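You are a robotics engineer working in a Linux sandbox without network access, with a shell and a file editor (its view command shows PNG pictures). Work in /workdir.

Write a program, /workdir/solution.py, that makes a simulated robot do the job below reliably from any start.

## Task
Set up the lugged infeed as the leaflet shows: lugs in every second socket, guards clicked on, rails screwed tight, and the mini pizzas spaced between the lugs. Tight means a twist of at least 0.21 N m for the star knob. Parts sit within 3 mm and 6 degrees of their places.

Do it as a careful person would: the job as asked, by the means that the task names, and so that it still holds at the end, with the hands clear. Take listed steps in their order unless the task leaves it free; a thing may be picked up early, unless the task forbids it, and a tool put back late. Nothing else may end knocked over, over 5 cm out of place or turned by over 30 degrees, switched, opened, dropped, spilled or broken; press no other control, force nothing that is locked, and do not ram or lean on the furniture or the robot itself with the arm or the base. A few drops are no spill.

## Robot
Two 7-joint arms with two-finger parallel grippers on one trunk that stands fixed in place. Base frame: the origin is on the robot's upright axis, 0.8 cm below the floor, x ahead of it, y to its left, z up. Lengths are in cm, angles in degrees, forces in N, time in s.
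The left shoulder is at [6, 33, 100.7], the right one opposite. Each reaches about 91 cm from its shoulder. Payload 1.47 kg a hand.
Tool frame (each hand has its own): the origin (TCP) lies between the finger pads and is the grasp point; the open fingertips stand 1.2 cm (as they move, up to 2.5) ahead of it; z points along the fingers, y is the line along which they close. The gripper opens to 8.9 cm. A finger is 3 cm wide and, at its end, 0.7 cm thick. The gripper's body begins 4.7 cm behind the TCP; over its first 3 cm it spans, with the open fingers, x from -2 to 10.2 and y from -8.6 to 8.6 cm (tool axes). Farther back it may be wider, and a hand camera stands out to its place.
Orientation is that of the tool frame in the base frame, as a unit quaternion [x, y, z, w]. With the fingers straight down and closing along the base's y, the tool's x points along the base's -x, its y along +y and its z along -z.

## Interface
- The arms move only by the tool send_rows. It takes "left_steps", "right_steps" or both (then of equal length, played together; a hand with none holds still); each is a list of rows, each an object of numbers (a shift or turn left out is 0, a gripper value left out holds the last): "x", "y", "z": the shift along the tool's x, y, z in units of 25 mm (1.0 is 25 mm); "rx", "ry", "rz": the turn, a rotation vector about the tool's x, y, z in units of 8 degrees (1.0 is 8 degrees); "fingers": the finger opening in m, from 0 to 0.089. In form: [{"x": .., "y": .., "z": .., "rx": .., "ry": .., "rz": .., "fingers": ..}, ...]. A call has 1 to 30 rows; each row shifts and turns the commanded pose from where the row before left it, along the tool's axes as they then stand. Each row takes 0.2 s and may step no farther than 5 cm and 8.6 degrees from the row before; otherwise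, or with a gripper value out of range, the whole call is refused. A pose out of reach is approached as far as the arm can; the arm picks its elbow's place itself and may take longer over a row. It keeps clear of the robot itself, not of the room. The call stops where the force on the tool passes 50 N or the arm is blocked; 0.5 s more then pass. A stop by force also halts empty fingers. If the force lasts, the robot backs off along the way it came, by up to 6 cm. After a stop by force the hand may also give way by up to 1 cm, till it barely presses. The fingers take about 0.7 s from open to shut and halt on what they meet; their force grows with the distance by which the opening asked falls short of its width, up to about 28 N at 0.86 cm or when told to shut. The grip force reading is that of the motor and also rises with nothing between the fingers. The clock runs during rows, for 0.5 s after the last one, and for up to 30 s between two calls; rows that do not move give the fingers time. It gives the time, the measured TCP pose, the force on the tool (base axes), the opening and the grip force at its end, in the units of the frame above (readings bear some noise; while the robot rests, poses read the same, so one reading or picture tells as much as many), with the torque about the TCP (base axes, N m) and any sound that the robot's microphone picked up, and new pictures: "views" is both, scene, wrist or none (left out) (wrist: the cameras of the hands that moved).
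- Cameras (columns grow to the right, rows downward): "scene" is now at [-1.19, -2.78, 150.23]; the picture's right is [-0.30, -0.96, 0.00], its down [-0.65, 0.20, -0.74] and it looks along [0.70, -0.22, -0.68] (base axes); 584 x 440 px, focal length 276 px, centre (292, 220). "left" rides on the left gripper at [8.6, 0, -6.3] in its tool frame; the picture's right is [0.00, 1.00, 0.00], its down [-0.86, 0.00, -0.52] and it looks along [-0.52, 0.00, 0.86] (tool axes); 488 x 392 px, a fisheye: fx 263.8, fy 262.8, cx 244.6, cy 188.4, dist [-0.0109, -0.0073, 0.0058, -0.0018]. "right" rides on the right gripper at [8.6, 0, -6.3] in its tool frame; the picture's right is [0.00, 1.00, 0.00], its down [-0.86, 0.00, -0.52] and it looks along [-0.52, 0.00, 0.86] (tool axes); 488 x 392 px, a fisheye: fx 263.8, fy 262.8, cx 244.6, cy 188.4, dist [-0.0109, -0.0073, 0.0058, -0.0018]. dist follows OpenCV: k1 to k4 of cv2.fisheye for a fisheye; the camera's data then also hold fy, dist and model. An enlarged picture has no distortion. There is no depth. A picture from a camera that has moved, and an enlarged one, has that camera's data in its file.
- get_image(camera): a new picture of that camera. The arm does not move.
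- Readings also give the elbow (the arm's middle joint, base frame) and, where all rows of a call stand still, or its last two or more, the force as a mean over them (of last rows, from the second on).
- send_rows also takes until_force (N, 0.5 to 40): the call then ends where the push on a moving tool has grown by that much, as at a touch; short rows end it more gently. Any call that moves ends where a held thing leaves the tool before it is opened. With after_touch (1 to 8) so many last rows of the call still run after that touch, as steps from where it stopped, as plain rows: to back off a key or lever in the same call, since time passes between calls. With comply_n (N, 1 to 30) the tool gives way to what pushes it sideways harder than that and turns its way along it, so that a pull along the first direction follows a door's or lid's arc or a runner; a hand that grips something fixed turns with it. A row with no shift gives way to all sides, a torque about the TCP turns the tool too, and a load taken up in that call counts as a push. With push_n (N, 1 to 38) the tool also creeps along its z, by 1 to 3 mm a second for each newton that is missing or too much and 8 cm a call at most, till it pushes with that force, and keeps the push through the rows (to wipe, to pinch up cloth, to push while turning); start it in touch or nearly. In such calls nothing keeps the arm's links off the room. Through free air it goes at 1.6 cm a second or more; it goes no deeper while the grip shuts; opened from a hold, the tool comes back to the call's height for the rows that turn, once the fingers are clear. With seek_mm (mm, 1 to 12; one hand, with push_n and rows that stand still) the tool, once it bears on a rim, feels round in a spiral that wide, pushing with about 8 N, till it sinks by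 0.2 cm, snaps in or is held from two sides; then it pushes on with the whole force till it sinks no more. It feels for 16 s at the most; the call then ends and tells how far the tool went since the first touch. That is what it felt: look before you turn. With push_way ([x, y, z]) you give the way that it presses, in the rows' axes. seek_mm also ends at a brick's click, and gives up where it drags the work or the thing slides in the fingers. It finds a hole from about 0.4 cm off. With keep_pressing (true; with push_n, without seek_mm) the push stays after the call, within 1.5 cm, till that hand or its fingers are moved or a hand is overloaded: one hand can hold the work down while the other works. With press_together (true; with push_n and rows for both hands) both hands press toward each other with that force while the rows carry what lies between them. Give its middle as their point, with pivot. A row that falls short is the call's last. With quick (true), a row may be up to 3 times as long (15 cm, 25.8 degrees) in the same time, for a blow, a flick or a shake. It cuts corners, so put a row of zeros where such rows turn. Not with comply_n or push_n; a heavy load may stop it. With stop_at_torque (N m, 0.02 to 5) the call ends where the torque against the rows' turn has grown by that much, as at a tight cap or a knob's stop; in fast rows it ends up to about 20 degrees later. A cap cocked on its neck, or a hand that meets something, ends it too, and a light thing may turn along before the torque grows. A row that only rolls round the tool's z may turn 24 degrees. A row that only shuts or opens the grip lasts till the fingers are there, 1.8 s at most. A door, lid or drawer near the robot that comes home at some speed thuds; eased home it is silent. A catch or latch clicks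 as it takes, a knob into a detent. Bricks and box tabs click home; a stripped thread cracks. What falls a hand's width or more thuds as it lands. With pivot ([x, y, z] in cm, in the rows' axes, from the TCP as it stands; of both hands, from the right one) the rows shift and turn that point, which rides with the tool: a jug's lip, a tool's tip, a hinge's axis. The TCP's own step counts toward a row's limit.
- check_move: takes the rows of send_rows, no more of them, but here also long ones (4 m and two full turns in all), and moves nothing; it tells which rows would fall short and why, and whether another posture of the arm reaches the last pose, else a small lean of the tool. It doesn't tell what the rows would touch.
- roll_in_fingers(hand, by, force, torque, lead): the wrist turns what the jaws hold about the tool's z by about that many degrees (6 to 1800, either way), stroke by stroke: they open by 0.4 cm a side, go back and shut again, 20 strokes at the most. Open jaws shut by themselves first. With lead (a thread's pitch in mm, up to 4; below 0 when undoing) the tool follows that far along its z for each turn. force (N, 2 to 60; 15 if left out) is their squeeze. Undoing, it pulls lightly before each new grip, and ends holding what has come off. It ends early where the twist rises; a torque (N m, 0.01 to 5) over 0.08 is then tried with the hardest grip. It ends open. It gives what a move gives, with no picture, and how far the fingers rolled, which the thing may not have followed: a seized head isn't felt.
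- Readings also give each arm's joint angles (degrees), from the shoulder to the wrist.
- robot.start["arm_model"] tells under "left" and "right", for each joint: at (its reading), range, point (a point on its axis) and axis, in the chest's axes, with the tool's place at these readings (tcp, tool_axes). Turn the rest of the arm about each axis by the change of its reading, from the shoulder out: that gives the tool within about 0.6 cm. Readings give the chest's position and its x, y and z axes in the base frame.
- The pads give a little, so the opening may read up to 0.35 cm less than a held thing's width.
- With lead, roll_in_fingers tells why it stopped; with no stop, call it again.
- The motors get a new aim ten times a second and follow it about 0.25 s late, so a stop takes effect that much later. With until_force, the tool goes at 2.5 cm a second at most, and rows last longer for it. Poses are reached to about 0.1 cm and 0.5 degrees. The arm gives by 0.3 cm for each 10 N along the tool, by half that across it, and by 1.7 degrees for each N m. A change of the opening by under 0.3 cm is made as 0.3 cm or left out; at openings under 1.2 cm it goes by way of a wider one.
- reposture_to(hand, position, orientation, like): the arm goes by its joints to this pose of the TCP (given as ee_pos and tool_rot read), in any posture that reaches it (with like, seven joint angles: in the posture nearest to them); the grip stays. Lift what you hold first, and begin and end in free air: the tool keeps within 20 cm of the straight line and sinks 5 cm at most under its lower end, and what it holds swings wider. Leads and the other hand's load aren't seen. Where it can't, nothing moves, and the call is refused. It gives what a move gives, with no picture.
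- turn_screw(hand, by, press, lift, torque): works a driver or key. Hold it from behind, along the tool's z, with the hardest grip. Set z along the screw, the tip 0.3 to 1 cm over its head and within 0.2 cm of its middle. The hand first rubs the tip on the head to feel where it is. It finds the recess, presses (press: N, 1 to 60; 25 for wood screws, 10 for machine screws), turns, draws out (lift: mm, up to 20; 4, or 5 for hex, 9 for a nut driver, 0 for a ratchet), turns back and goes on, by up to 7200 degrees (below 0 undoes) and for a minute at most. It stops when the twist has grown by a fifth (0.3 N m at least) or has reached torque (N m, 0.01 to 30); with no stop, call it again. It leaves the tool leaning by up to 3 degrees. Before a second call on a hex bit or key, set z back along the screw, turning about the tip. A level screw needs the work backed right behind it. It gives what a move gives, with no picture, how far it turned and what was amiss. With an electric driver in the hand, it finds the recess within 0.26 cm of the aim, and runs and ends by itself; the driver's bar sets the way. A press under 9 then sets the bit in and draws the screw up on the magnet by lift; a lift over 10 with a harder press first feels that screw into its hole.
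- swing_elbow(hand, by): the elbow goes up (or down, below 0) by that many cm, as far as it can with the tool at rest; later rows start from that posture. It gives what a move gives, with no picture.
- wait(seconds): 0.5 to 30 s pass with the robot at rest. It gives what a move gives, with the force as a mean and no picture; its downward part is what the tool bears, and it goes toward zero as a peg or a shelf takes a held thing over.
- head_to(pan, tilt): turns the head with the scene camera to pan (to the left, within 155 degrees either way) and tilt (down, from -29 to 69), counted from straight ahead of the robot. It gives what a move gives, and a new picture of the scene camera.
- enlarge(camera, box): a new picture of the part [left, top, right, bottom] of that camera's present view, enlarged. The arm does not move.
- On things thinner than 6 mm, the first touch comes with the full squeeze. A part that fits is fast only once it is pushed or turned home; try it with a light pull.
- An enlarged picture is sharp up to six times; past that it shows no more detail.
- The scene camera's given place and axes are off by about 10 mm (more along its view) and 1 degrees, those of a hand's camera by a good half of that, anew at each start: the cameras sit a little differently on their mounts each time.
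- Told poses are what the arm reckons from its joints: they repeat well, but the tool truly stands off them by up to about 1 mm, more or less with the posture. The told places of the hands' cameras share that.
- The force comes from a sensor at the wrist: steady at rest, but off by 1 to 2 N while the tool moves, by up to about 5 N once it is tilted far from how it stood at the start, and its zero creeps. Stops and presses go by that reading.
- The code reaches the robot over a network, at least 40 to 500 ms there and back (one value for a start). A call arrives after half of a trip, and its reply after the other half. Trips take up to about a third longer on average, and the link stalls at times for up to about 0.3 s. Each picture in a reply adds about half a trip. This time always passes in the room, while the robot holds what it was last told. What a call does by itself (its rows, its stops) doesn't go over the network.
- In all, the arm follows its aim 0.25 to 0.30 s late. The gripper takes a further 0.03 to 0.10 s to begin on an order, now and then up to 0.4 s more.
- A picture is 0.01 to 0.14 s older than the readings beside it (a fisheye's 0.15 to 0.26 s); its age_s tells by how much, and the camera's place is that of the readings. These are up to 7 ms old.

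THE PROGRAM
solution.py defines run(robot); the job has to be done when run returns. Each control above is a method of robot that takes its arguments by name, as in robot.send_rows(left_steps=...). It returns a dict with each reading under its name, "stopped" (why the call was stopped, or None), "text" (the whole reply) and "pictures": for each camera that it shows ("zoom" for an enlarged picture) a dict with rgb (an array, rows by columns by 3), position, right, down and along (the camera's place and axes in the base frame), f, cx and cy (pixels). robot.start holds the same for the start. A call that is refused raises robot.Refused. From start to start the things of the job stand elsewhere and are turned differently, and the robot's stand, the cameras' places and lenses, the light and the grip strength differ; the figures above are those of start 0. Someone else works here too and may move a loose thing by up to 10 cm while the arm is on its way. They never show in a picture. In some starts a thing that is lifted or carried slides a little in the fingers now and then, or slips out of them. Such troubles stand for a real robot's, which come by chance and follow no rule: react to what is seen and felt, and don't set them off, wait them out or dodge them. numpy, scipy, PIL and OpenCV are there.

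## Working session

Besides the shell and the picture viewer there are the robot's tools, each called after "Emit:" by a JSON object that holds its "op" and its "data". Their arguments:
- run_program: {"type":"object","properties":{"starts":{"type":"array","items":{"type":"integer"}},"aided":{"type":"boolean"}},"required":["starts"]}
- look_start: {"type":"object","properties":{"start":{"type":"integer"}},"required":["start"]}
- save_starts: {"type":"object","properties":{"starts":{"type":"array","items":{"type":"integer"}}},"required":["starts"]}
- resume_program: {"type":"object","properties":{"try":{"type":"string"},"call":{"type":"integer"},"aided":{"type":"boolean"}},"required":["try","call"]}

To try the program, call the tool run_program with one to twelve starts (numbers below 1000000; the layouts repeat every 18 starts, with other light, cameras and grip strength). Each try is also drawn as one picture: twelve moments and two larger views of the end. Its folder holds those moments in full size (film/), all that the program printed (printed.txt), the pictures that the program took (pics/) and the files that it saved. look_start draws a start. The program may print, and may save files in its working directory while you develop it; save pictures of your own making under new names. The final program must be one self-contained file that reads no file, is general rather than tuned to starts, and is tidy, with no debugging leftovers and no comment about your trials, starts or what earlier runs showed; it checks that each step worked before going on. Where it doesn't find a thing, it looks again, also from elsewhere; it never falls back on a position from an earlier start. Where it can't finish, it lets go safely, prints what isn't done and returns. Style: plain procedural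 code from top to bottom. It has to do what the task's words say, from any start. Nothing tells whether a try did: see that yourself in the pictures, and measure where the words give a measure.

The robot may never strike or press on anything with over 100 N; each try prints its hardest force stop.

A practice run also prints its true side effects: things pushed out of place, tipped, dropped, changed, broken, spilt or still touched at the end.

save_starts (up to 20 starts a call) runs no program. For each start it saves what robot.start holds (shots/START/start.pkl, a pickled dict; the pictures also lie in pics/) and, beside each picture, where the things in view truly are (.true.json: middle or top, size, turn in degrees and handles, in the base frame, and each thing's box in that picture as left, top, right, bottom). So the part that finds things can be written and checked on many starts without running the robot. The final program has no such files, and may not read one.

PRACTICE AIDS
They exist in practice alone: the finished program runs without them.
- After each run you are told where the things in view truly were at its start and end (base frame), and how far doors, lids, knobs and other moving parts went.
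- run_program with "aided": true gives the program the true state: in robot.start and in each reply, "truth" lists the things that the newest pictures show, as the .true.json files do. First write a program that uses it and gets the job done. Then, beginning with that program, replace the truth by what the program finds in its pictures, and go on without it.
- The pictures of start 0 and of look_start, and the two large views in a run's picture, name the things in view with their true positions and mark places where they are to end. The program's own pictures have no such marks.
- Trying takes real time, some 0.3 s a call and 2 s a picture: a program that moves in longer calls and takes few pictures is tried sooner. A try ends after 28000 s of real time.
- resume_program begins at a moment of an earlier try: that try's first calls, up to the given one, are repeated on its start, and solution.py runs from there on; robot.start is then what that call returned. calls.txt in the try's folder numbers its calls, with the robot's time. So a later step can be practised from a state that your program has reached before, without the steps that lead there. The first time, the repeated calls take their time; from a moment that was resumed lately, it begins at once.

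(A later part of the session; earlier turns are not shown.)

Emit:
{"op": "run_program", "data": {"starts": [2,3,13,6,9,11], "aided": true}}

```text
start 2: the program crashed; ended at 2226 s after 1344 calls; force stops 1, the hardest at 50 N; side effects: lug knob on the floor; picture: runs/018_start2/film.png
truly, at the start (base frame, cm): pusher lug middle [57.8, 41.1, 76.1], turned -87.0 degrees; pusher lug middle [58.0, 36.1, 76.1], turned -87.0 degrees; pusher lug middle [62.3, 41.3, 76.1], turned -87.0 degrees; pusher lug middle [62.5, 36.3, 76.1], turned -87.0 degrees; pusher lug middle [66.7, 41.6, 76.1], turned -87.0 degrees; pusher lug middle [67.0, 36.6, 76.1], turned -87.0 degrees; guide rail middle [81.5, 28.2, 73.9], turned -78.0 degrees; guide rail middle [88.1, -20.7, 73.9], turned -88.0 degrees; pepperoni mini pizza middle [61.6, -42.8, 74.8], turned -90.0 degrees; spinach mini pizza middle [77.6, -50.8, 74.8], turned -40.0 degrees; pepperoni mini pizza middle [61.6, -50.8, 74.8], turned 10.0 degrees; spinach mini pizza middle [69.6, -42.8, 74.8], turned 60.0 degrees; pepperoni mini pizza middle [77.6, -42.8, 74.8], turned 110.0 degrees; sprocket guard middle [55.0, 17.1, 74.2], turned -70.0 degrees; sprocket guard middle [57.5, -15.2, 74.2], turned -84.0 degrees; star knob middle [51.7, 26.8, 74.5], turned -160.0 degrees
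truly, at the end (base frame, cm): pusher lug middle [67.2, 24.6, 78.8], turned -87.0 degrees; pusher lug middle [68.8, -5.4, 78.8], turned -87.0 degrees; pusher lug middle [67.7, 14.6, 78.8], turned -87.0 degrees; pusher lug middle [69.3, -15.4, 78.8], turned -87.0 degrees; pusher lug middle [68.3, 4.6, 78.8], turned -87.0 degrees; pusher lug middle [69.9, -25.3, 78.8], turned -87.0 degrees; guide rail middle [62.9, -0.8, 78.9], turned -87.0 degrees; guide rail middle [74.0, -0.1, 78.9], turned 93.0 degrees; pepperoni mini pizza middle [61.6, -42.8, 74.8], turned -90.0 degrees; spinach mini pizza middle [77.6, -50.8, 74.8], turned -40.0 degrees; pepperoni mini pizza middle [61.6, -50.8, 74.8], turned 10.0 degrees; spinach mini pizza middle [69.6, -42.8, 74.8], turned 60.0 degrees; pepperoni mini pizza middle [77.6, -42.8, 74.8], turned 110.0 degrees; sprocket guard middle [67.0, 28.4, 79.2], turned -87.0 degrees; sprocket guard middle [70.1, -29.3, 79.2], turned 93.0 degrees; star knob middle [74.2, 14.9, 80.0], turned -175.0 degrees
708 Trying again, since the knob is not where it was.
1033 Trying again, since the part is not in the fingers.
Traceback (most recent call last):
  File "solution.py", line 1507, in run
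    try: _run(_R(robot))
         ~~~~^^^^^^^^^^^
  File "solution.py", line 1421, in run
    step(job); _save(job,f'job{k}.pkl'); note('SAVED',k)
    ~~~~^^^^^
  File "solution.py", line 1412, in fit_knobs
    fit(job, KNOB, upright((x, y, KNOB_SEAT)))
    ~~~^^^^^^^^^^^^^^^^^^^^^^^^^^^^^^^^^^^^^^^
  File "solution.py", line 1456, in w
    try: r=fn(*a,**k)
           ~~^^^^^^^^
  File "solution.py", line 1232, in fit
    raise Unfinished(f"a {kind.name} could not be fitted")
<run_path>.Unfinished: a knob could not be fitted

start 3: the program crashed; ended at 1728 s after 1179 calls; force stops 0; side effects: none; picture: runs/018_start3/film.png
truly, at the start (base frame, cm): pusher lug middle [63.4, 30.7, 76.2], turned -96.0 degrees; pusher lug middle [62.8, 25.7, 76.2], turned -96.0 degrees; pusher lug middle [67.9, 30.2, 76.2], turned -96.0 degrees; pusher lug middle [67.3, 25.2, 76.2], turned -96.0 degrees; pusher lug middle [72.3, 29.7, 76.2], turned -96.0 degrees; pusher lug middle [71.8, 24.7, 76.2], turned -96.0 degrees; guide rail middle [86.8, 9.8, 74.0], turned -91.0 degrees; guide rail middle [79.7, -41.2, 74.0], turned -103.0 degrees; pepperoni mini pizza middle [50.5, -50.2, 74.9], turned -35.0 degrees; spinach mini pizza middle [66.4, -61.6, 74.9], turned -46.0 degrees; pepperoni mini pizza middle [50.5, -60.0, 74.9], turned 4.0 degrees; spinach mini pizza middle [59.2, -52.8, 74.9], turned 54.0 degrees; pepperoni mini pizza middle [67.2, -53.6, 74.9], turned 104.0 degrees; sprocket guard middle [54.3, 8.6, 74.3], turned -117.0 degrees; sprocket guard middle [52.1, -23.0, 74.3], turned -16.0 degrees; star knob middle [56.9, 20.2, 74.6], turned 141.0 degrees
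truly, at the end (base frame, cm): pusher lug middle [69.9, 12.8, 78.9], turned -96.0 degrees; pusher lug middle [66.5, -17.0, 78.9], turned -97.0 degrees; pusher lug middle [68.8, 2.9, 78.9], turned -97.0 degrees; pusher lug middle [65.4, -26.9, 78.9], turned -97.0 degrees; pusher lug middle [67.7, -7.1, 78.9], turned -97.0 degrees; pusher lug middle [64.3, -36.8, 78.9], turned -96.0 degrees; guide rail middle [61.4, -11.4, 79.0], turned -96.0 degrees; guide rail middle [72.7, -12.6, 79.0], turned 83.0 degrees; pepperoni mini pizza middle [69.5, 7.8, 79.1], turned -20.0 degrees; spinach mini pizza middle [66.4, -61.6, 74.9], turned -46.0 degrees; pepperoni mini pizza middle [50.5, -60.0, 74.9], turned 4.0 degrees; spinach mini pizza middle [68.2, -2.1, 79.1], turned 85.0 degrees; pepperoni mini pizza middle [67.2, -11.9, 79.1], turned 117.0 degrees; sprocket guard middle [70.3, 16.7, 79.3], turned -96.0 degrees; sprocket guard middle [63.8, -40.7, 79.3], turned -97.0 degrees; star knob middle [75.2, 2.2, 80.1], turned 159.0 degrees
Traceback (most recent call last):
  File "solution.py", line 1507, in run
    try: _run(_R(robot))
         ~~~~^^^^^^^^^^^
  File "solution.py", line 1421, in run
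    step(job); _save(job,f'job{k}.pkl'); note('SAVED',k)
    ~~~~^^^^^
  File "solution.py", line 1417, in place_pizzas
    fit(job, PIZZA, upright((x, 0, DECK_Z)), "spinach" if x % 20 else "pepperoni")
    ~~~^^^^^^^^^^^^^^^^^^^^^^^^^^^^^^^^^^^^^^^^^^^^^^^^^^^^^^^^^^^^^^^^^^^^^^^^^^^
  File "solution.py", line 1456, in w
    try: r=fn(*a,**k)
           ~~^^^^^^^^
  File "solution.py", line 1217, in fit
    part = find(job, kind, goal, topping)
  File "solution.py", line 832, in find
    raise Unfinished(f"no loose {kind.name} was found")
<run_path>.Unfinished: no loose pizza was found

start 13: the program crashed; ended at 2421 s after 1465 calls; force stops 0; side effects: none; picture: runs/018_start13/film.png
truly, at the start (base frame, cm): pusher lug middle [66.1, 36.9, 76.3], turned -95.0 degrees; pusher lug middle [65.7, 31.9, 76.3], turned -95.0 degrees; pusher lug middle [70.6, 36.5, 76.3], turned -95.0 degrees; pusher lug middle [70.2, 31.6, 76.3], turned -95.0 degrees; pusher lug middle [75.1, 36.2, 76.3], turned -95.0 degrees; pusher lug middle [74.7, 31.2, 76.3], turned -95.0 degrees; guide rail middle [89.1, 19.7, 74.2], turned 89.0 degrees; guide rail middle [85.8, -34.7, 74.2], turned -91.0 degrees; pepperoni mini pizza middle [55.5, -49.1, 75.1], turned -84.0 degrees; spinach mini pizza middle [72.3, -55.3, 75.1], turned -34.0 degrees; pepperoni mini pizza middle [56.4, -57.0, 75.1], turned 16.0 degrees; spinach mini pizza middle [63.5, -48.2, 75.1], turned 66.0 degrees; pepperoni mini pizza middle [71.4, -47.3, 75.1], turned 116.0 degrees; sprocket guard middle [61.1, 9.1, 74.4], turned -100.0 degrees; sprocket guard middle [56.2, -19.1, 74.4], turned 86.0 degrees; star knob middle [58.8, 24.7, 74.8], turned -161.0 degrees
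truly, at the end (base frame, cm): pusher lug middle [73.2, 19.3, 79.0], turned -95.0 degrees; pusher lug middle [70.9, -10.6, 79.0], turned -95.0 degrees; pusher lug middle [72.5, 9.3, 79.0], turned -95.0 degrees; pusher lug middle [70.0, -20.6, 79.0], turned -94.0 degrees; pusher lug middle [71.7, -0.6, 79.0], turned -95.0 degrees; pusher lug middle [69.2, -30.5, 79.0], turned -95.0 degrees; guide rail middle [65.6, -5.1, 79.2], turned -94.0 degrees; guide rail middle [76.9, -6.1, 79.2], turned 86.0 degrees; pepperoni mini pizza middle [71.1, -5.6, 81.0], turned -58.0 degrees; spinach mini pizza middle [72.3, -55.3, 75.1], turned -34.0 degrees; pepperoni mini pizza middle [71.3, -5.6, 82.7], turned 74.0 degrees; spinach mini pizza middle [63.5, -48.2, 75.1], turned 66.0 degrees; pepperoni mini pizza middle [71.3, -5.6, 79.3], turned 74.0 degrees; sprocket guard middle [73.6, 23.2, 79.4], turned 86.0 degrees; sprocket guard middle [68.9, -34.5, 79.4], turned 85.0 degrees; star knob middle [78.9, 8.8, 80.3], turned 178.0 degrees
Traceback (most recent call last):
  File "solution.py", line 1507, in run
    try: _run(_R(robot))
         ~~~~^^^^^^^^^^^
  File "solution.py", line 1421, in run
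    step(job); _save(job,f'job{k}.pkl'); note('SAVED',k)
    ~~~~^^^^^
  File "solution.py", line 1417, in place_pizzas
    fit(job, PIZZA, upright((x, 0, DECK_Z)), "spinach" if x % 20 else "pepperoni")
    ~~~^^^^^^^^^^^^^^^^^^^^^^^^^^^^^^^^^^^^^^^^^^^^^^^^^^^^^^^^^^^^^^^^^^^^^^^^^^^
  File "solution.py", line 1456, in w
    try: r=fn(*a,**k)
           ~~^^^^^^^^
  File "solution.py", line 1217, in fit
    part = find(job, kind, goal, topping)
  File "solution.py", line 832, in find
    raise Unfinished(f"no loose {kind.name} was found")
<run_path>.Unfinished: no loose pizza was found

start 6: the program crashed; ended at 2000 s after 1345 calls; force stops 0; side effects: none; picture: runs/018_start6/film.png
truly, at the start (base frame, cm): pusher lug middle [57.1, 33.9, 76.3], turned -86.0 degrees; pusher lug middle [57.4, 28.9, 76.3], turned -86.0 degrees; pusher lug middle [61.5, 34.3, 76.3], turned -86.0 degrees; pusher lug middle [61.9, 29.3, 76.3], turned -86.0 degrees; pusher lug middle [66.0, 34.6, 76.3], turned -86.0 degrees; pusher lug middle [66.4, 29.6, 76.3], turned -86.0 degrees; guide rail middle [83.8, 17.3, 74.2], turned -86.0 degrees; guide rail middle [86.6, -29.4, 74.2], turned -95.0 degrees; pepperoni mini pizza middle [58.0, -52.3, 75.1], turned -81.0 degrees; spinach mini pizza middle [76.6, -58.1, 75.1], turned 173.0 degrees; pepperoni mini pizza middle [59.3, -60.2, 75.1], turned 19.0 degrees; spinach mini pizza middle [65.9, -51.0, 75.1], turned 69.0 degrees; pepperoni mini pizza middle [73.8, -49.6, 75.1], turned 119.0 degrees; sprocket guard middle [55.7, 9.6, 74.4], turned -84.0 degrees; sprocket guard middle [56.3, -18.6, 74.4], turned -94.0 degrees; star knob middle [52.6, -3.8, 74.8], turned -152.0 degrees
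truly, at the end (base frame, cm): pusher lug middle [66.8, 17.6, 79.0], turned -86.0 degrees; pusher lug middle [69.1, -12.3, 79.0], turned -85.0 degrees; pusher lug middle [67.6, 7.6, 79.0], turned -86.0 degrees; pusher lug middle [69.8, -22.3, 79.0], turned -86.0 degrees; pusher lug middle [68.3, -2.3, 79.0], turned -86.0 degrees; pusher lug middle [70.6, -32.2, 79.0], turned -86.0 degrees; guide rail middle [63.0, -7.8, 79.2], turned -86.0 degrees; guide rail middle [74.3, -7.0, 79.2], turned 94.0 degrees; pepperoni mini pizza middle [58.0, -52.3, 75.1], turned -81.0 degrees; spinach mini pizza middle [76.6, -58.1, 75.1], turned 173.0 degrees; pepperoni mini pizza middle [59.3, -60.2, 75.1], turned 19.0 degrees; spinach mini pizza middle [65.9, -51.0, 75.1], turned 69.0 degrees; pepperoni mini pizza middle [73.8, -49.6, 75.1], turned 119.0 degrees; sprocket guard middle [66.5, 21.5, 79.4], turned -86.0 degrees; sprocket guard middle [70.8, -36.1, 79.4], turned -86.0 degrees; star knob middle [63.3, -22.8, 80.3], turned -132.0 degrees
Traceback (most recent call last):
  File "solution.py", line 1507, in run
    try: _run(_R(robot))
         ~~~~^^^^^^^^^^^
  File "solution.py", line 1421, in run
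    step(job); _save(job,f'job{k}.pkl'); note('SAVED',k)
    ~~~~^^^^^
  File "solution.py", line 1412, in fit_knobs
    fit(job, KNOB, upright((x, y, KNOB_SEAT)))
    ~~~^^^^^^^^^^^^^^^^^^^^^^^^^^^^^^^^^^^^^^^
  File "solution.py", line 1456, in w
    try: r=fn(*a,**k)
           ~~^^^^^^^^
  File "solution.py", line 1232, in fit
    raise Unfinished(f"a {kind.name} could not be fitted")
<run_path>.Unfinished: a knob could not be fitted

start 9: the program crashed; ended at 1211 s after 723 calls; force stops 0; side effects: none; picture: runs/018_start9/film.png
truly, at the start (base frame, cm): pusher lug middle [63.2, 35.2, 76.9], turned -95.0 degrees; pusher lug middle [62.8, 30.2, 76.9], turned -95.0 degrees; pusher lug middle [67.7, 34.8, 76.9], turned -95.0 degrees; pusher lug middle [67.2, 29.9, 76.9], turned -95.0 degrees; pusher lug middle [72.1, 34.5, 76.9], turned -95.0 degrees; pusher lug middle [71.7, 29.5, 76.9], turned -95.0 degrees; guide rail middle [85.2, 14.2, 74.8], turned -102.0 degrees; guide rail middle [82.0, -37.1, 74.8], turned -98.0 degrees; pepperoni mini pizza middle [54.0, -48.6, 75.7], turned -104.0 degrees; spinach mini pizza middle [67.6, -60.1, 75.7], turned -54.0 degrees; pepperoni mini pizza middle [52.1, -56.3, 75.7], turned -4.0 degrees; spinach mini pizza middle [61.7, -50.5, 75.7], turned 46.0 degrees; pepperoni mini pizza middle [69.5, -52.4, 75.7], turned 96.0 degrees; sprocket guard middle [54.8, 13.3, 75.0], turned -85.0 degrees; sprocket guard middle [52.5, -26.6, 75.0], turned -14.0 degrees; star knob middle [57.0, 34.5, 75.3], turned -152.0 degrees
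truly, at the end (base frame, cm): pusher lug middle [70.2, 17.5, 79.6], turned -95.0 degrees; pusher lug middle [69.4, 7.6, 79.6], turned -95.0 degrees; pusher lug middle [66.9, -22.3, 79.6], turned -95.0 degrees; pusher lug middle [66.0, -32.2, 79.6], turned -95.0 degrees; guide rail middle [73.6, -7.7, 81.3], turned 87.0 degrees; guide rail middle [69.9, -18.1, 81.5], turned -93.0 degrees; pepperoni mini pizza middle [54.0, -48.6, 75.7], turned -104.0 degrees; spinach mini pizza middle [67.6, -60.1, 75.7], turned -54.0 degrees; pepperoni mini pizza middle [52.1, -56.3, 75.7], turned -4.0 degrees; spinach mini pizza middle [61.7, -50.5, 75.7], turned 46.0 degrees; pepperoni mini pizza middle [69.5, -52.4, 75.7], turned 96.0 degrees; sprocket guard middle [70.5, 21.5, 80.0], turned -95.0 degrees; sprocket guard middle [65.7, -36.1, 80.0], turned 85.0 degrees; star knob middle [57.0, 34.5, 75.3], turned -152.0 degrees; star knob middle [55.9, 2.8, 75.3], turned 110.0 degrees; star knob middle [57.9, -8.1, 75.3], turned 78.0 degrees
388 Trying again, since the part is not in the fingers.
422 Trying again, since the rail is not where it was.
504 Trying again, since stopped in row 1 (left hand): the arm was blocked; the commanded pose is now the measured one.
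657 Trying again, since the part did not go in.
Traceback (most recent call last):
  File "solution.py", line 1507, in run
    try: _run(_R(robot))
         ~~~~^^^^^^^^^^^
  File "solution.py", line 1421, in run
    step(job); _save(job,f'job{k}.pkl'); note('SAVED',k)
    ~~~~^^^^^
  File "solution.py", line 1407, in fit_rails
    fit_rail(job, upright((0, -RAIL_Y, DECK_Z)), -near_side)
    ~~~~~~~~^^^^^^^^^^^^^^^^^^^^^^^^^^^^^^^^^^^^^^^^^^^^^^^^
  File "solution.py", line 1456, in w
    try: r=fn(*a,**k)
           ~~^^^^^^^^
  File "solution.py", line 1351, in fit_rail
    rail = find(job, RAIL, upright((25 * side, 17, 0)))
  File "solution.py", line 832, in find
    raise Unfinished(f"no loose {kind.name} was found")
<run_path>.Unfinished: no loose rail was found

start 11: the program crashed; ended at 2093 s after 1447 calls; force stops 1, the hardest at 50 N; side effects: none; picture: runs/018_start11/film.png
truly, at the start (base frame, cm): pusher lug middle [61.3, 27.1, 76.1], turned -94.0 degrees; pusher lug middle [60.9, 22.1, 76.1], turned -94.0 degrees; pusher lug middle [65.8, 26.8, 76.1], turned -94.0 degrees; pusher lug middle [65.4, 21.8, 76.1], turned -94.0 degrees; pusher lug middle [70.3, 26.4, 76.1], turned -94.0 degrees; pusher lug middle [69.9, 21.4, 76.1], turned -94.0 degrees; guide rail middle [86.1, 6.6, 73.9], turned -97.0 degrees; guide rail middle [81.2, -38.9, 73.9], turned -89.0 degrees; pepperoni mini pizza middle [51.4, -55.0, 74.8], turned -89.0 degrees; spinach mini pizza middle [67.6, -62.6, 74.8], turned -39.0 degrees; pepperoni mini pizza middle [51.6, -63.0, 74.8], turned 11.0 degrees; spinach mini pizza middle [59.4, -54.8, 74.8], turned 61.0 degrees; pepperoni mini pizza middle [67.4, -54.6, 74.8], turned 111.0 degrees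; sprocket guard middle [54.0, 3.1, 74.2], turned -89.0 degrees; sprocket guard middle [52.9, -26.7, 74.2], turned 40.0 degrees; star knob middle [54.3, 21.7, 74.5], turned 55.0 degrees
truly, at the end (base frame, cm): pusher lug middle [68.5, 9.5, 78.8], turned -94.0 degrees; pusher lug middle [66.2, -20.4, 78.8], turned -94.0 degrees; pusher lug middle [67.7, -0.5, 78.8], turned -95.0 degrees; pusher lug middle [65.4, -30.4, 78.8], turned -94.0 degrees; pusher lug middle [67.0, -10.4, 78.8], turned -95.0 degrees; pusher lug middle [64.7, -40.4, 78.8], turned -94.0 degrees; guide rail middle [60.9, -15.0, 78.9], turned -95.0 degrees; guide rail middle [72.1, -16.0, 78.9], turned 86.0 degrees; pepperoni mini pizza middle [51.4, -55.0, 74.8], turned -89.0 degrees; spinach mini pizza middle [67.6, -62.6, 74.8], turned -39.0 degrees; pepperoni mini pizza middle [51.6, -63.0, 74.8], turned 11.0 degrees; spinach mini pizza middle [59.4, -54.8, 74.8], turned 61.0 degrees; pepperoni mini pizza middle [67.4, -54.6, 74.8], turned 111.0 degrees; sprocket guard middle [68.8, 13.4, 79.2], turned -94.0 degrees; sprocket guard middle [64.3, -44.2, 79.2], turned -95.0 degrees; star knob middle [74.2, -1.0, 80.0], turned 57.0 degrees
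448 Trying again, since the part is not in the fingers.
464 Trying again, since the fingers met something.
777 Trying again, since the part is not in the fingers.
793 Trying again, since the arm did not get there.
854 Trying again, since the knob did not catch the thread.
877 Trying again, since the part is not in the fingers.
889 Trying again, since the knob is not where it was.
900 Trying again, since the knob is not where it was.
1324 Trying again, since the knob is not where it was.
1334 Trying again, since the knob is not where it was.
1344 Trying again, since the knob is not where it was.
1355 Trying again, since the knob is not where it was.
1369 Trying again, since the knob is not where it was.
1384 Trying again, since the knob is not where it was.
1395 Trying again, since the knob is not where it was.
1406 Trying again, since the knob is not where it was.
1416 Trying again, since the knob is not where it was.
1427 Trying again, since the knob is not where it was.
1440 Trying again, since the knob is not where it was.
Traceback (most recent call last):
  File "solution.py", line 1507, in run
    try: _run(_R(robot))
         ~~~~^^^^^^^^^^^
  File "solution.py", line 1421, in run
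    step(job); _save(job,f'job{k}.pkl'); note('SAVED',k)
    ~~~~^^^^^
  File "solution.py", line 1412, in fit_knobs
    fit(job, KNOB, upright((x, y, KNOB_SEAT)))
    ~~~^^^^^^^^^^^^^^^^^^^^^^^^^^^^^^^^^^^^^^^
  File "solution.py", line 1456, in w
    try: r=fn(*a,**k)
           ~~^^^^^^^^
  File "solution.py", line 1232, in fit
    raise Unfinished(f"a {kind.name} could not be fitted")
<run_path>.Unfinished: a knob could not be fitted
```

```bash
cd /workdir && python3 dev/summ.py 018_start2 018_start3 018_start13 018_start6 018_start9 018_start11 | cut -c1-900
```

```text
== 018_start2
right  0.01[11, 3, 3, 3, 3, 3, 3, 3] [-0.23 -0.07  0.52] [ 0.14  0.3  -0.02] (68.56,-0.26,77.81 y-86.9 t0.0) -86.91
left  0.01[11, 3, 3, 3, 3, 3, 3, 3] [-0.67  0.23  0.19] [-0.19 -0.33  0.63] (68.48,-0.39,77.84 y-86.8 t0.0) -86.79
 L L L L L L L
99 fit . lug 25,0: [l0] -0.02 [r0] 1.02 0.01
140 fit . lug 15,0: [l30] 1.20 0.15
162 fit . lug 5,0: [l8] 0.02
179 fit . lug -5,0: [l0] q0.73 0.01
198 fit . lug -15,0: [l0] 0.00
215 fit . lug -25,0: [l0] -0.00
232 fit . guard 29,0: [l0] 0.02 [r0] 0.14 0.20 snap
277 fit . guard -29,0: [r0] -0.00 [l0] 0.11 0.16 snap
321 fit_rail . 0,4: L -0.04 [d right 15.0 c28 r0] -0.10 [c right 0 c20.0 r20] 0.04 -0.01 [s right 0 c1.6 r0] 1.29 0.11 -0.09 <407 the force on the tool passed its limit at 50 > [s left 0 c3.2 r0] 0.79 1.31 1.32 0.88 1.20 0.69 -0.05
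439 fit_rail . 0,-4: L -0.14 [c left 0 c14.0 r14] -0.08 -0.08 [s left 0 c0.0 r0] 1.22 1.43 0.06
503 fit . knob 15,7: [r8] 0.24++++++++++++++++++++++++++++++++++ T-0.11+-.05+.01++.05+.17+.21+.17+.21+.21+.35+.42
704 fit . knob 15,-7: [r0] <708 the knob is not where it was.> L [r0] 0.38++++++++++++++++ T-0.12+.06++.00+.17+.18+.19+.18+.20+.12+.27+.28+.25+.25
876 fit . knob -15,7: [l0] 0.13++++++++++++++++ T-0.16++.01+.10+.05+.15+.26+.31+.20+.28+.25+.06
1023 fit . knob -15,-7: [l0] <1032 the held thing left the tool; the commanded p> thud, thud <1033 the part is not in the fingers.> L L L L L L [r0] L L L L L [r0] L L L L L [r0] L L L L L [r0] L L L L L [r0] L L L L L [r0] L L L L L [r0] L L L L L [r0] L L L L L [r0] L L L L L [r0] L L L L L [r0] L L L L L [r0] L L L L L [r0]
    raise Unfinished(f"a {kind.name} could not be fitted")
<run_path>.Unfinished: a knob could not be fitted
== 018_start3
right  0.01[11, 3, 3, 3, 3, 3, 3, 3] [0.27 0.51 0.29] [-0.11  0.14  0.53] (67.05,-11.91,77.84 y-96.4 t0.0) -96.45
left  0.02[11, 2, 3, 3, 3, 3, 3, 3] [-0.26 -0.29 -0.04] [-0.81 -0.04  0.06] (67.07,-11.97,78.11 y-96.4 t0.0) -96.43
 L L L L L L L
102 fit . lug 25,0: [l4] -0.02 [r0] 0.01
142 fit . lug 15,0: [l4] 0.03 [r0] 0.01
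180 fit . lug 5,0: [l22] 0.99 0.01
204 fit . lug -5,0: [l8] -0.01
222 fit . lug -15,0: [l0] -0.00
239 fit . lug -25,0: [l0] 0.01
256 fit . guard 29,0: [r0] 0.78 0.07 0.19 snap
286 fit . guard -29,0: [l0] 0.11 0.01 snap
312 fit_rail . 0,4: L -0.10 [c right 0 c10.0 r10] 0.04 -0.03 [s right 0 c0.0 r0] 0.07
365 fit_rail . 0,-4: L -0.19 [d left -15.0 c24 r0] -0.26 [c left 0 c24.0 r24] -0.11 -0.04 [s right 0 c0.0 r0] 0.08
438 fit . knob 15,7: [r0] 0.06++++++++++++++++ T-0.19++.13+.20+.20+.27+.21+.41
554 fit . knob 15,-7: [r0] 0.08++++++++++++++++ T-0.18+-.08++.10+.18+.21+.23+.21+.30+.33+.20
690 fit . knob -15,7: [l30] 0.22++++++++++++++++++++++++++++++++++++ T-0.13+.01+.05+.12+.08+.13+.30+.31+.20+.34+.08
901 fit . knob -15,-7: L L L L L L L [r0] 0.07++++++++++++++++ T-0.06++.00+.05+.16+.10+.16+.27+.25+.48
1068 fit . pizza -20,0: [r16] -0.07
1086 fit . pizza -10,0: [r0] -0.04
1104 fit . pizza 0,0: [r0] <1112 the held thing left the tool; the commanded p> -0.00
1124 fit . pizza 10,0: L L L L L L L L L L L L L L L L
    raise Unfinished(f"no loose {kind.name} was found")
<run_path>.Unfinished: no loose pizza was found
== 018_start13
right  0.01[11, 2, 3, 3, 3, 3, 3, 3] [-0.05 -0.51  0.15] [ 0.07 -0.13 -0.15] (71.24,-5.58,78.11 y-94.6 t0.0) -94.63
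left  0.02[11, 2, 3, 3, 3, 3, 3, 3] [-0.29  0.31 -0.71] [ 0.05 -0.31  0.05] (71.24,-5.60,78.10 y-94.6 t0.0) -94.58
 L L L L L L L
103 fit . lug 25,0: [l16] 0.01 [r0] -0.01
142 fit . lug 15,0: [l16] -0.00 [r0] 0.01
182 fit . lug 5,0: [l22] -0.02
201 fit . lug -5,0: [l8] 0.01
220 fit . lug -15,0: [l0] -0.02
237 fit . lug -25,0: [l0] 1.09 1.06 1.21 1.08 1.38 -0.01
269 fit . guard 29,0: [r0] 0.12 0.08 snap
295 fit . guard -29,0: [l4] -0.02 [l0] q0.76 0.81 0.11 0.15 snap
342 fit_rail . 0,4: L -0.15 [d right -15.0 c24 r0] -0.18 [c right 0 c16.0 r16] -0.04 -0.14 [s right 0 c1.6 r0] 1.17 1.16 1.19 1.18 1.05 1.10 1.16 1.11 1.18 1.13 1.06 1.16 1.18 -0.01
456 fit_rail . 0,-4: L -0.09 [d left 15.0 c36 r0] -0.14 [c left 0 c20.0 r-20] -0.12 -0.08 [s left 0 c0.0 r0] 1.00 1.60 1.60 1.62 0.34
542 fit . knob 15,7: [r4] 0.31++++++++++++++++++++++++++++++++++ T-0.17++.08+-.00+.04+.15+.33+.24+.32+.30+.24
734 fit . knob 15,-7: [r0] 0.31++++++++++++++++ T-0.14+.11++.07+.09+.23+.18+.32+.18+.33
865 fit . knob -15,7: [l22] 0.11++++++++++++++++++++++++++++++++++++++++++++++++++++++++++++++++++++++++ T-0.27+.11+.27+.22+.04+.26+.23
1157 fit . knob -15,-7: [r22] 0.02++++++++++++++++++++++++++++++++++ T-0.19++-.05+.07+.05+-.06+.26+.32+.28+.21+.31
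1359 fit . pizza -20,0: [r0] -0.03 [r0] [r0] q0.63 [r0] [r0] {INHAND [-0.13  0.06  2.21] 0} q0.62 [r0] L L L L L L L L L L L L L L L L
    raise Unfinished(f"no loose {kind.name} was found")
<run_path>.Unfinished: no loose pizza was found
== 018_start6
right  0.02[11, 3, 3, 3, 2, 3, 3, 3] [0.04 0.21 0.54] [-0.23  0.29  0.18] (68.66,-7.31,78.16 y-85.6 t0.0) -85.62
left  0.01[11, 2, 3, 3, 3, 3, 3, 3] [ 0.12  0.07 -1.55] [-0.01 -0.02  0.26] (68.67,-7.28,78.10 y-85.7 t0.0) -85.7
 L L L L L L L
104 fit . lug 25,0: [l0] 0.02 [r4] -0.03
145 fit . lug 15,0: [l0] 0.01 [r4] 1.01 -0.01
186 fit . lug 5,0: [l22] -0.00
205 fit . lug -5,0: [l4] 1.02 -0.00
225 fit . lug -15,0: [l0] 0.02
242 fit . lug -25,0: [l0] 0.02
259 fit . guard 29,0: [r0] 0.02 [r0] 0.10 0.14 snap
303 fit . guard -29,0: [l0] 0.01 [l0] 0.12 0.19 snap
347 fit_rail . 0,4: L -0.05 [d right 15.0 c28 r0] -0.14 [c right 0 c22.0 r22] 0.06 -0.06 [s right 0 c0.0 r0] 0.07
418 fit_rail . 0,-4: L -0.02 [d left -15.0 c12 r0] -0.07 [c left 0 c14.0 r14] 0.00 -0.04 [s left 0 c0.0 r0] 0.21
489 fit . knob 15,7: [r4] 0.09++++++++++++++++++++++++++++++++++ T0.03+-.04++.22+.21+.20+.22+.33+.49
669 fit . knob 15,-7: [r0] 0.06++++++++++++++++ T-0.06+.05++.10+.19+.24+.27+.41
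783 fit . knob -15,7: [r0] L L L L [r0] L L L L L [r0] L L L L [r0] L [l12] 0.08++++++++++++++++++++++++++++++++++++ T-0.16+-.02+-.05+.05+.12+.13+.11+.18+.33+.30
1050 fit . knob -15,-7: L L L L [r0] L L L L [r0] L L L L [r0] L L L L [r0] L L L L L [r0] L L L L L [r0] L L L L [r0] L L L L [r0] L L L L [r0] L L L L L [r0] L L L L [r0] L L L L [r0] L L L L L [r0] L L L L [r0]
    raise Unfinished(f"a {kind.name} could not be fitted")
<run_path>.Unfinished: a knob could not be fitted
== 018_start9
right  0.01[11, 3, 3, 3, 3, 3, 3, 3] [ 0.17  0.07 -0.85] [-0.33 -0.01  0.28] (68.13,-7.38,78.70 y-94.8 t0.0) -94.85
left  0.02[11, 3, 3, 3, 3, 3, 3, 3] [-0.48 -0.43 -0.54] [-0.17 -0.51  0.07] (68.22,-7.35,78.76 y-94.8 t0.0) -94.8
 L L L L L L L
103 fit . lug 25,0: [l0] 1.01 0.00 [r4] -0.04
144 fit . lug 15,0: [l0] 1.11 -0.02 [r8] -0.03
189 fit . lug 5,0: [l16] -0.01
208 fit . lug -5,0: [l4] -0.01
225 fit . lug -15,0: [l0] {INHAND [-0.02  0.13  0.43] 0} 1.41 0.36
245 fit . lug -25,0: [l0] 0.99 0.02
266 fit . guard 29,0: [r0] {INHAND [-0.03  0.03  0.44] 0} 0.51 0.51 0.51 0.50 1.30 0.52 0.49 0.17 snap
313 fit . guard -29,0: [l0] 0.78 0.13 0.15 snap q0.75
342 fit_rail . 0,4: L -0.12 [c right 0 c16.0 r16] -0.01 -0.07 [s right 0 c0.0 r0] <387 the held thing left the tool; the commanded p> <388 the part is not in the fingers.> L -0.04 [c right 0 c0.0 r0] -0.02 <422 the rail is not where it was.> L L L L L L L L L L L L -0.07 [d left -15.0 c28 r0] -0.11 [c left 0 c20.0 r20] <504 the arm was blocked; the commanded pose is no> <504 the arm was blocked; the commanded pose is no> L -0.10 [c left 0 c10.0 r-10] 0.28 0.12 [s right 0 c6.4 r-2] 1.43 1.43 1.37 1.44 1.44 1.33 1.32 1.46 1.42 1.32 1.21 1.33 1.33 1.33 1.15 1.19 1.17 1.48 1.31 1.31 1.34 1.24 1.43 1.17 1.24 1.39 1.38 1.36 1.46 1.35 <657 the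 part did not go in.> L q0.43
667 fit_rail . 0,-4: L L L L L L L L L L L L L L L L
    raise Unfinished(f"no loose {kind.name} was found")
<run_path>.Unfinished: no loose rail was found
== 018_start11
right  0.01[11, 3, 3, 3, 3, 3, 3, 3] [-0.13  0.36 -0.3 ] [-0.35  0.53  0.08] (66.56,-15.48,77.88 y-94.4 t0.0) -94.44
left  0.01[11, 3, 3, 3, 2, 3, 3, 3] [ 0.15  0.07 -0.39] [-1.03  0.05  0.27] (66.54,-15.45,77.90 y-94.5 t0.0) -94.48
 L L L L L L L
100 fit . lug 25,0: [l4] -0.01 [r0] -0.01
139 fit . lug 15,0: [l4] -0.03 [r0] 0.97 -0.03
180 fit . lug 5,0: [r22] 0.01
197 fit . lug -5,0: [l12] 0.00
216 fit . lug -15,0: [l0] 0.01
235 fit . lug -25,0: [l0] -0.03
252 fit . guard 29,0: [r22] 0.08 0.10 snap <275 the force on the tool passed its limit at 50 >
278 fit . guard -29,0: [l0] 0.11 0.13 snap
304 fit_rail . 0,4: L -0.17 [c right 0 c14.0 r14] -0.01 -0.10 [s right 0 c0.0 r0] 1.30 -0.02
362 fit_rail . 0,-4: L -0.10 [d left -15.0 c28 r0] -0.13 [c left 0 c20.0 r20] 0.04 -0.10 [s right 0 c0.0 r0] 0.81 1.38 0.01
440 fit . knob 15,7: [r0] <448 the part is not in the fingers.> L [l0] <464 the fingers met something.> L [r0] 0.12++++++++++++++++ T-0.16+.09++.02+.15+.31+.26+.30+.29+.29+.20+.33+.27
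621 fit . knob 15,-7: [r0] 0.07++++++++++++++++ T-0.15+-.02++.05+.17+.27+.27+.26+.27+.20+.30
758 fit . knob -15,7: [r12] 0.22++ <777 the part is not in the fingers.> L [r0] [r0] [r0] [l30] <793 the arm did not get there.> L [l30] -0.48+++++++++++++ <854 the knob did not catch the thread.> L [r30] q0.69 <876 the held thing left the tool; the commanded p> <877 the part is not in the fingers.> L [l0] <889 the knob is not where it was.> L [r0] [r0] [r0] [l0] <900 the knob is not where it was.> L [r12] 0.09++++++++++++++++++++++++++++++++++++++++++++++++++++++++++++++++++++++ T-0.14+-.03++.10+.03+.02+.16+.28+.26+.27+.24+.23+.26
1227 fit . knob -15,-7: L L L L L [r0] L L L L L [r0] L L L L L L L L L [r0] [r0] <1324 the knob is not where it was.> L [r0] <1334 the knob is not where it was.> L [r0] <1344 the knob is not where it was.> L [r0] <1355 the knob is not where it was.> L [l8] <1369 the knob is not where it was.> L [r0] <1384 the knob is not where it was.> L [r0] <1395 the knob is not where it was.> L [r0] <1406 the knob is not where it was.> L [r0] <1416 the knob is not where it was.> L [r0] <1427 the knob is not where it was.> L [l16] <1440 the knob is not where it was.> L
    raise Unfinished(f"a {kind.name} could not be fitted")
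<run_path>.Unfinished: a knob could not be fitted
```

```bash
cd /workdir && awk '$1>=1023 && $1<=1075' runs/018_start2/log.txt | cut -c1-260 | grep -v " go \| travel " | head -60
```

```text
1023   1673   inspect left knob(-15.00,6.55,0.72 y111.5 t0.0)  -> None 
1023   1673       q 0.95
1023   1673       now knob(-14.92,6.47,0.72 y121.7 t0.0)
1023   1673       true [-14.94   6.57   2.16] -88.2 0
1023   1673  > fit . knob (-15.00,-6.55,0.72 y0.0 t0.0) 
1023   1673   route . knob(-33.48,-14.18,-2.70 y-12.7 t0.0) (-15.00,-6.55,0.72 y0.0 t0.0) 0  -> leg[left c19 grasp(0.00,0.00,4.15 y0.0 t180.0) end(-21.00,-15.00,-4.70 y0.0 t0.0) False ] 
1023   1673   > pick left knob(-33.48,-14.18,-2.70 y-12.7 t0.0) grasp(0.00,0.00,4.15 y0.0 t180.0) 
1027   1680    inspect left knob(-33.48,-14.18,-2.70 y-12.7 t0.0)  -> None 
1027   1680        q 0.93
1027   1680        now knob(-35.75,-14.49,-4.31 y-27.6 t17.1)
1027   1680        true [-14.94   6.57   2.16] -88.2 0
1030   1687    close_on left 3.08 0  -> None at(-35.82,-13.28,-0.28 y-27.6 t162.8) F[-1.51 -0.22  0.  ] T[ 0.06 -0.23  0.05] w3.27 g27.7 J[  -4   29    1  110    1   59 -119]
1030   1687   pick  -> (-0.04,0.00,4.21 y0.0 t179.8) 
1030   1687   > put left knob(-35.75,-14.49,-4.31 y-27.6 t17.1) (-0.04,0.00,4.21 y0.0 t179.8) leg[left c19 grasp(0.00,0.00,4.15 y0.0 t180.0) end(-21.00,-15.00,-4.70 y0.0 t0.0) False ] 
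1032   1691     STOP stopped in row 4 (left hand): the held thing left the tool; the commanded pose is now the measured one
1033   1692     HEARD ['heard: thud, thud']
1033   1692   PRINT Trying again, since the part is not in the fingers.
1035   1695   let_go left 2.30  -> None at(-34.01,-12.55,12.25 y-24.0 t165.2) F[-1.61 -0.11 -0.5 ] T[ 0.01 -0.24  0.05] w2.27 g0.1 J[  -3   17    2  104    1   73 -113]
1039   1700   look_over . -33.89 -13.52  -> None 
1039   1700       parts pizza(42.87,6.74,-3.90 y-117.5 t0.0) pizza(50.96,6.26,-3.90 y-90.3 t0.0) pizza(42.18,-9.17,-3.90 y-97.2 t0.0) pizza(42.56,-1.15,-3.90 y118.6 t0.0) pizza(50.08,-9.58,-3.90 y121.8 t0.0)
1042   1705   look_over . -18 -14  -> None 
1042   1705       parts pizza(42.87,6.74,-3.90 y-117.5 t0.0) pizza(50.96,6.26,-3.90 y-90.3 t0.0) pizza(42.18,-9.17,-3.90 y-97.2 t0.0) pizza(42.56,-1.15,-3.90 y118.6 t0.0) pizza(50.08,-9.58,-3.90 y121.8 t0.0)
1048   1716   look_over . 0 -14  -> None 
1048   1716       parts pizza(42.87,6.74,-3.90 y-117.5 t0.0) pizza(50.96,6.26,-3.90 y-90.3 t0.0) pizza(42.18,-9.17,-3.90 y-97.2 t0.0) pizza(42.56,-1.15,-3.90 y118.6 t0.0) pizza(50.08,-9.58,-3.90 y121.8 t0.0)
1053   1724   look_over . -36 -14  -> None 
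1053   1724       parts pizza(42.87,6.74,-3.90 y-117.5 t0.0) pizza(50.96,6.26,-3.90 y-90.3 t0.0) pizza(42.18,-9.17,-3.90 y-97.2 t0.0) pizza(42.56,-1.15,-3.90 y118.6 t0.0) pizza(50.08,-9.58,-3.90 y121.8 t0.0)
1058   1731   look_over . 18 -14  -> None 
1058   1731       parts pizza(42.02,-9.13,-3.90 y-98.7 t0.0) pizza(42.39,-1.11,-3.90 y135.7 t0.0) pizza(42.87,6.74,-3.90 y-117.5 t0.0) pizza(50.96,6.26,-3.90 y-90.3 t0.0) pizza(50.08,-9.58,-3.90 y121.8 t0.0)
1063   1739   look_over . -39 -4  -> None 
1063   1739       parts knob(-17.83,0.43,0.30 y90.0 t0.0) pizza(42.02,-9.13,-3.90 y-98.7 t0.0) pizza(42.39,-1.11,-3.90 y135.7 t0.0) pizza(42.87,6.74,-3.90 y-117.5 t0.0) pizza(50.96,6.26,-3.90 y-90.3 t0.0) pizza(50.08,-9.58,-3.90 y121.8 t0.0)
1063   1739   route . knob(-17.83,0.43,0.30 y90.0 t0.0) (-15.00,-6.55,0.72 y0.0 t0.0) 1  -> leg[right cinf grasp(0.00,0.00,4.15 y0.0 t180.0) end(-21.00,-15.00,-4.70 y0.0 t0.0) False ] 
1066   1743   look_over . -18 -14  -> None 
1066   1743       parts pizza(42.02,-9.13,-3.90 y-98.7 t0.0) pizza(42.39,-1.11,-3.90 y135.7 t0.0) pizza(42.87,6.74,-3.90 y-117.5 t0.0) pizza(50.96,6.26,-3.90 y-90.3 t0.0) pizza(50.08,-9.58,-3.90 y121.8 t0.0)
1071   1752   look_over . 0 -14  -> None 
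1071   1752       parts pizza(42.02,-9.13,-3.90 y-98.7 t0.0) pizza(42.39,-1.11,-3.90 y135.7 t0.0) pizza(42.87,6.74,-3.90 y-117.5 t0.0) pizza(50.96,6.26,-3.90 y-90.3 t0.0) pizza(50.08,-9.58,-3.90 y121.8 t0.0)
```

```bash
cd /workdir && awk '$1>=783 && $1<=830' runs/018_start6/log.txt | cut -c1-300 | grep -v " go \| travel " | head -40; grep "parts" runs/018_start6/log.txt | sed -n 7p | cut -c1-1200
```

```text
 783   1176   inspect right knob(15.00,-6.55,0.72 y-138.0 t0.0)  -> None 
 783   1176       q 0.92
 783   1176       now knob(15.10,-6.48,0.72 y-136.2 t0.0)
 783   1176       true [15.04 -6.53  2.14] -46.4 0
 783   1176  > fit . knob (-15.00,6.55,0.72 y0.0 t0.0) 
 783   1176   route . knob(-11.29,-10.09,-4.70 y125.7 t0.0) (-15.00,6.55,0.72 y0.0 t0.0) 0  -> leg[right cinf grasp(0.00,0.00,3.81 y0.0 t180.0) end(-15.00,6.55,0.72 y0.0 t0.0) True 0] 
 789   1186   look_over . -18 -14  -> None 
 789   1186       parts pizza(51.53,4.02,-3.90 y166.9 t0.0) pizza(42.78,1.97,-3.90 y-138.4 t0.0) pizza(43.52,-6.03,-3.90 y-107.8 t0.0) pizza(44.33,-14.05,-3.90 y-99.2 t0.0) pizza(52.09,-13.32,-3.90 y-62.0 t0.0)
 795   1195   look_over . 0 -14  -> None 
 795   1195       parts pizza(51.53,4.02,-3.90 y166.9 t0.0) pizza(42.78,1.97,-3.90 y-138.4 t0.0) pizza(43.52,-6.03,-3.90 y-107.8 t0.0) pizza(44.33,-14.05,-3.90 y-99.2 t0.0) pizza(52.09,-13.32,-3.90 y-62.0 t0.0)
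 800   1201   look_over . -36 -14  -> None 
 800   1201       parts pizza(51.53,4.02,-3.90 y166.9 t0.0) pizza(42.78,1.97,-3.90 y-138.4 t0.0) pizza(43.52,-6.03,-3.90 y-107.8 t0.0) pizza(44.33,-14.05,-3.90 y-99.2 t0.0) pizza(52.09,-13.32,-3.90 y-62.0 t0.0)
 805   1209   look_over . 18 -14  -> None 
 805   1209       parts pizza(42.58,1.93,-3.90 y128.2 t0.0) knob(-11.43,-10.15,-4.70 y-114.2 t0.0) pizza(43.32,-6.03,-3.90 y-86.4 t0.0) pizza(44.14,-14.00,-3.90 y-98.1 t0.0) pizza(51.53,4.02,-3.90 y166.9 t0.0) pizza(52.09,-13.32,-3.90 y-62.0 t0.0)
 805   1209   route . knob(-11.43,-10.15,-4.70 y-114.2 t0.0) (-15.00,6.55,0.72 y0.0 t0.0) 0  -> leg[right cinf grasp(0.00,0.00,3.81 y0.0 t180.0) end(-15.00,6.55,0.72 y0.0 t0.0) True 0] 
 810   1217   look_over . -18 -14  -> None 
 810   1217       parts pizza(42.58,1.93,-3.90 y128.2 t0.0) pizza(43.32,-6.03,-3.90 y-86.4 t0.0) pizza(44.14,-14.00,-3.90 y-98.1 t0.0) pizza(51.53,4.02,-3.90 y166.9 t0.0) pizza(52.09,-13.32,-3.90 y-62.0 t0.0)
 815   1224   look_over . 0 -14  -> None 
 815   1224       parts pizza(42.58,1.93,-3.90 y128.2 t0.0) pizza(43.32,-6.03,-3.90 y-86.4 t0.0) pizza(44.14,-14.00,-3.90 y-98.1 t0.0) pizza(51.53,4.02,-3.90 y166.9 t0.0) pizza(52.09,-13.32,-3.90 y-62.0 t0.0)
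 820   1230   look_over . -36 -14  -> None 
 820   1230       parts pizza(42.58,1.93,-3.90 y128.2 t0.0) pizza(43.32,-6.03,-3.90 y-86.4 t0.0) pizza(44.14,-14.00,-3.90 y-98.1 t0.0) pizza(51.53,4.02,-3.90 y166.9 t0.0) pizza(52.09,-13.32,-3.90 y-62.0 t0.0)
 825   1235   look_over . 18 -14  -> None 
 825   1235       parts pizza(42.31,2.17,-3.90 y-138.1 t0.0) pizza(43.11,-5.77,-3.90 y118.9 t0.0) pizza(43.90,-13.73,-3.90 y-98.5 t0.0) pizza(51.53,4.02,-3.90 y166.9 t0.0) pizza(52.09,-13.32,-3.90 y-62.0 t0.0)
 830   1242   look_over . -39 -4  -> None 
 830   1242       parts knob(-10.99,-10.24,-4.70 y-112.6 t0.0) pizza(42.31,2.17,-3.90 y-138.1 t0.0) pizza(43.11,-5.77,-3.90 y118.9 t0.0) pizza(43.90,-13.73,-3.90 y-98.5 t0.0) pizza(51.53,4.02,-3.90 y166.9 t0.0) pizza(52.09,-13.32,-3.90 y-62.0 t0.0)
 830   1242   route . knob(-10.99,-10.24,-4.70 y-112.6 t0.0) (-15.00,6.55,0.72 y0.0 t0.0) 0  -> leg[right cinf grasp(0.00,0.00,3.81 y0.0 t180.0) end(-15.00,6.55,0.72 y0.0 t0.0) True 0] 
 104    142      parts guard(-17.72,-11.61,-4.70 y-178.1 t0.0) knob(-11.29,-10.09,-4.70 y125.7 t0.0) lug(-41.98,-3.90,-4.10 y-179.7 t0.0) lug(-37.06,-3.88,-4.10 y0.0 t0.0) lug(-41.96,0.56,-4.10 y-0.0 t0.0) lug(-41.97,-8.30,-4.10 y0.3 t0.0) lug(-37.04,0.51,-4.10 y178.4 t0.0) lug(-37.05,-8.30,-4.10 y5.8 t0.0) knob(-4.70,-15.72,-4.70 y-157.0 t0.0) guard(10.52,-13.16,-4.70 y-8.9 t0.0) knob(25.44,-14.34,-4.70 y-60.3 t0.0) pizza(42.78,1.97,-3.90 y-138.4 t0.0) pizza(43.52,-6.03,-3.90 y-107.8 t0.0) pizza(44.33,-14.05,-3.90 y-99.2 t0.0) pizza(52.09,-13.32,-3.90 y-62.0 t0.0) pizza(51.29,4.12,-3.90 y134.2 t0.0)
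```

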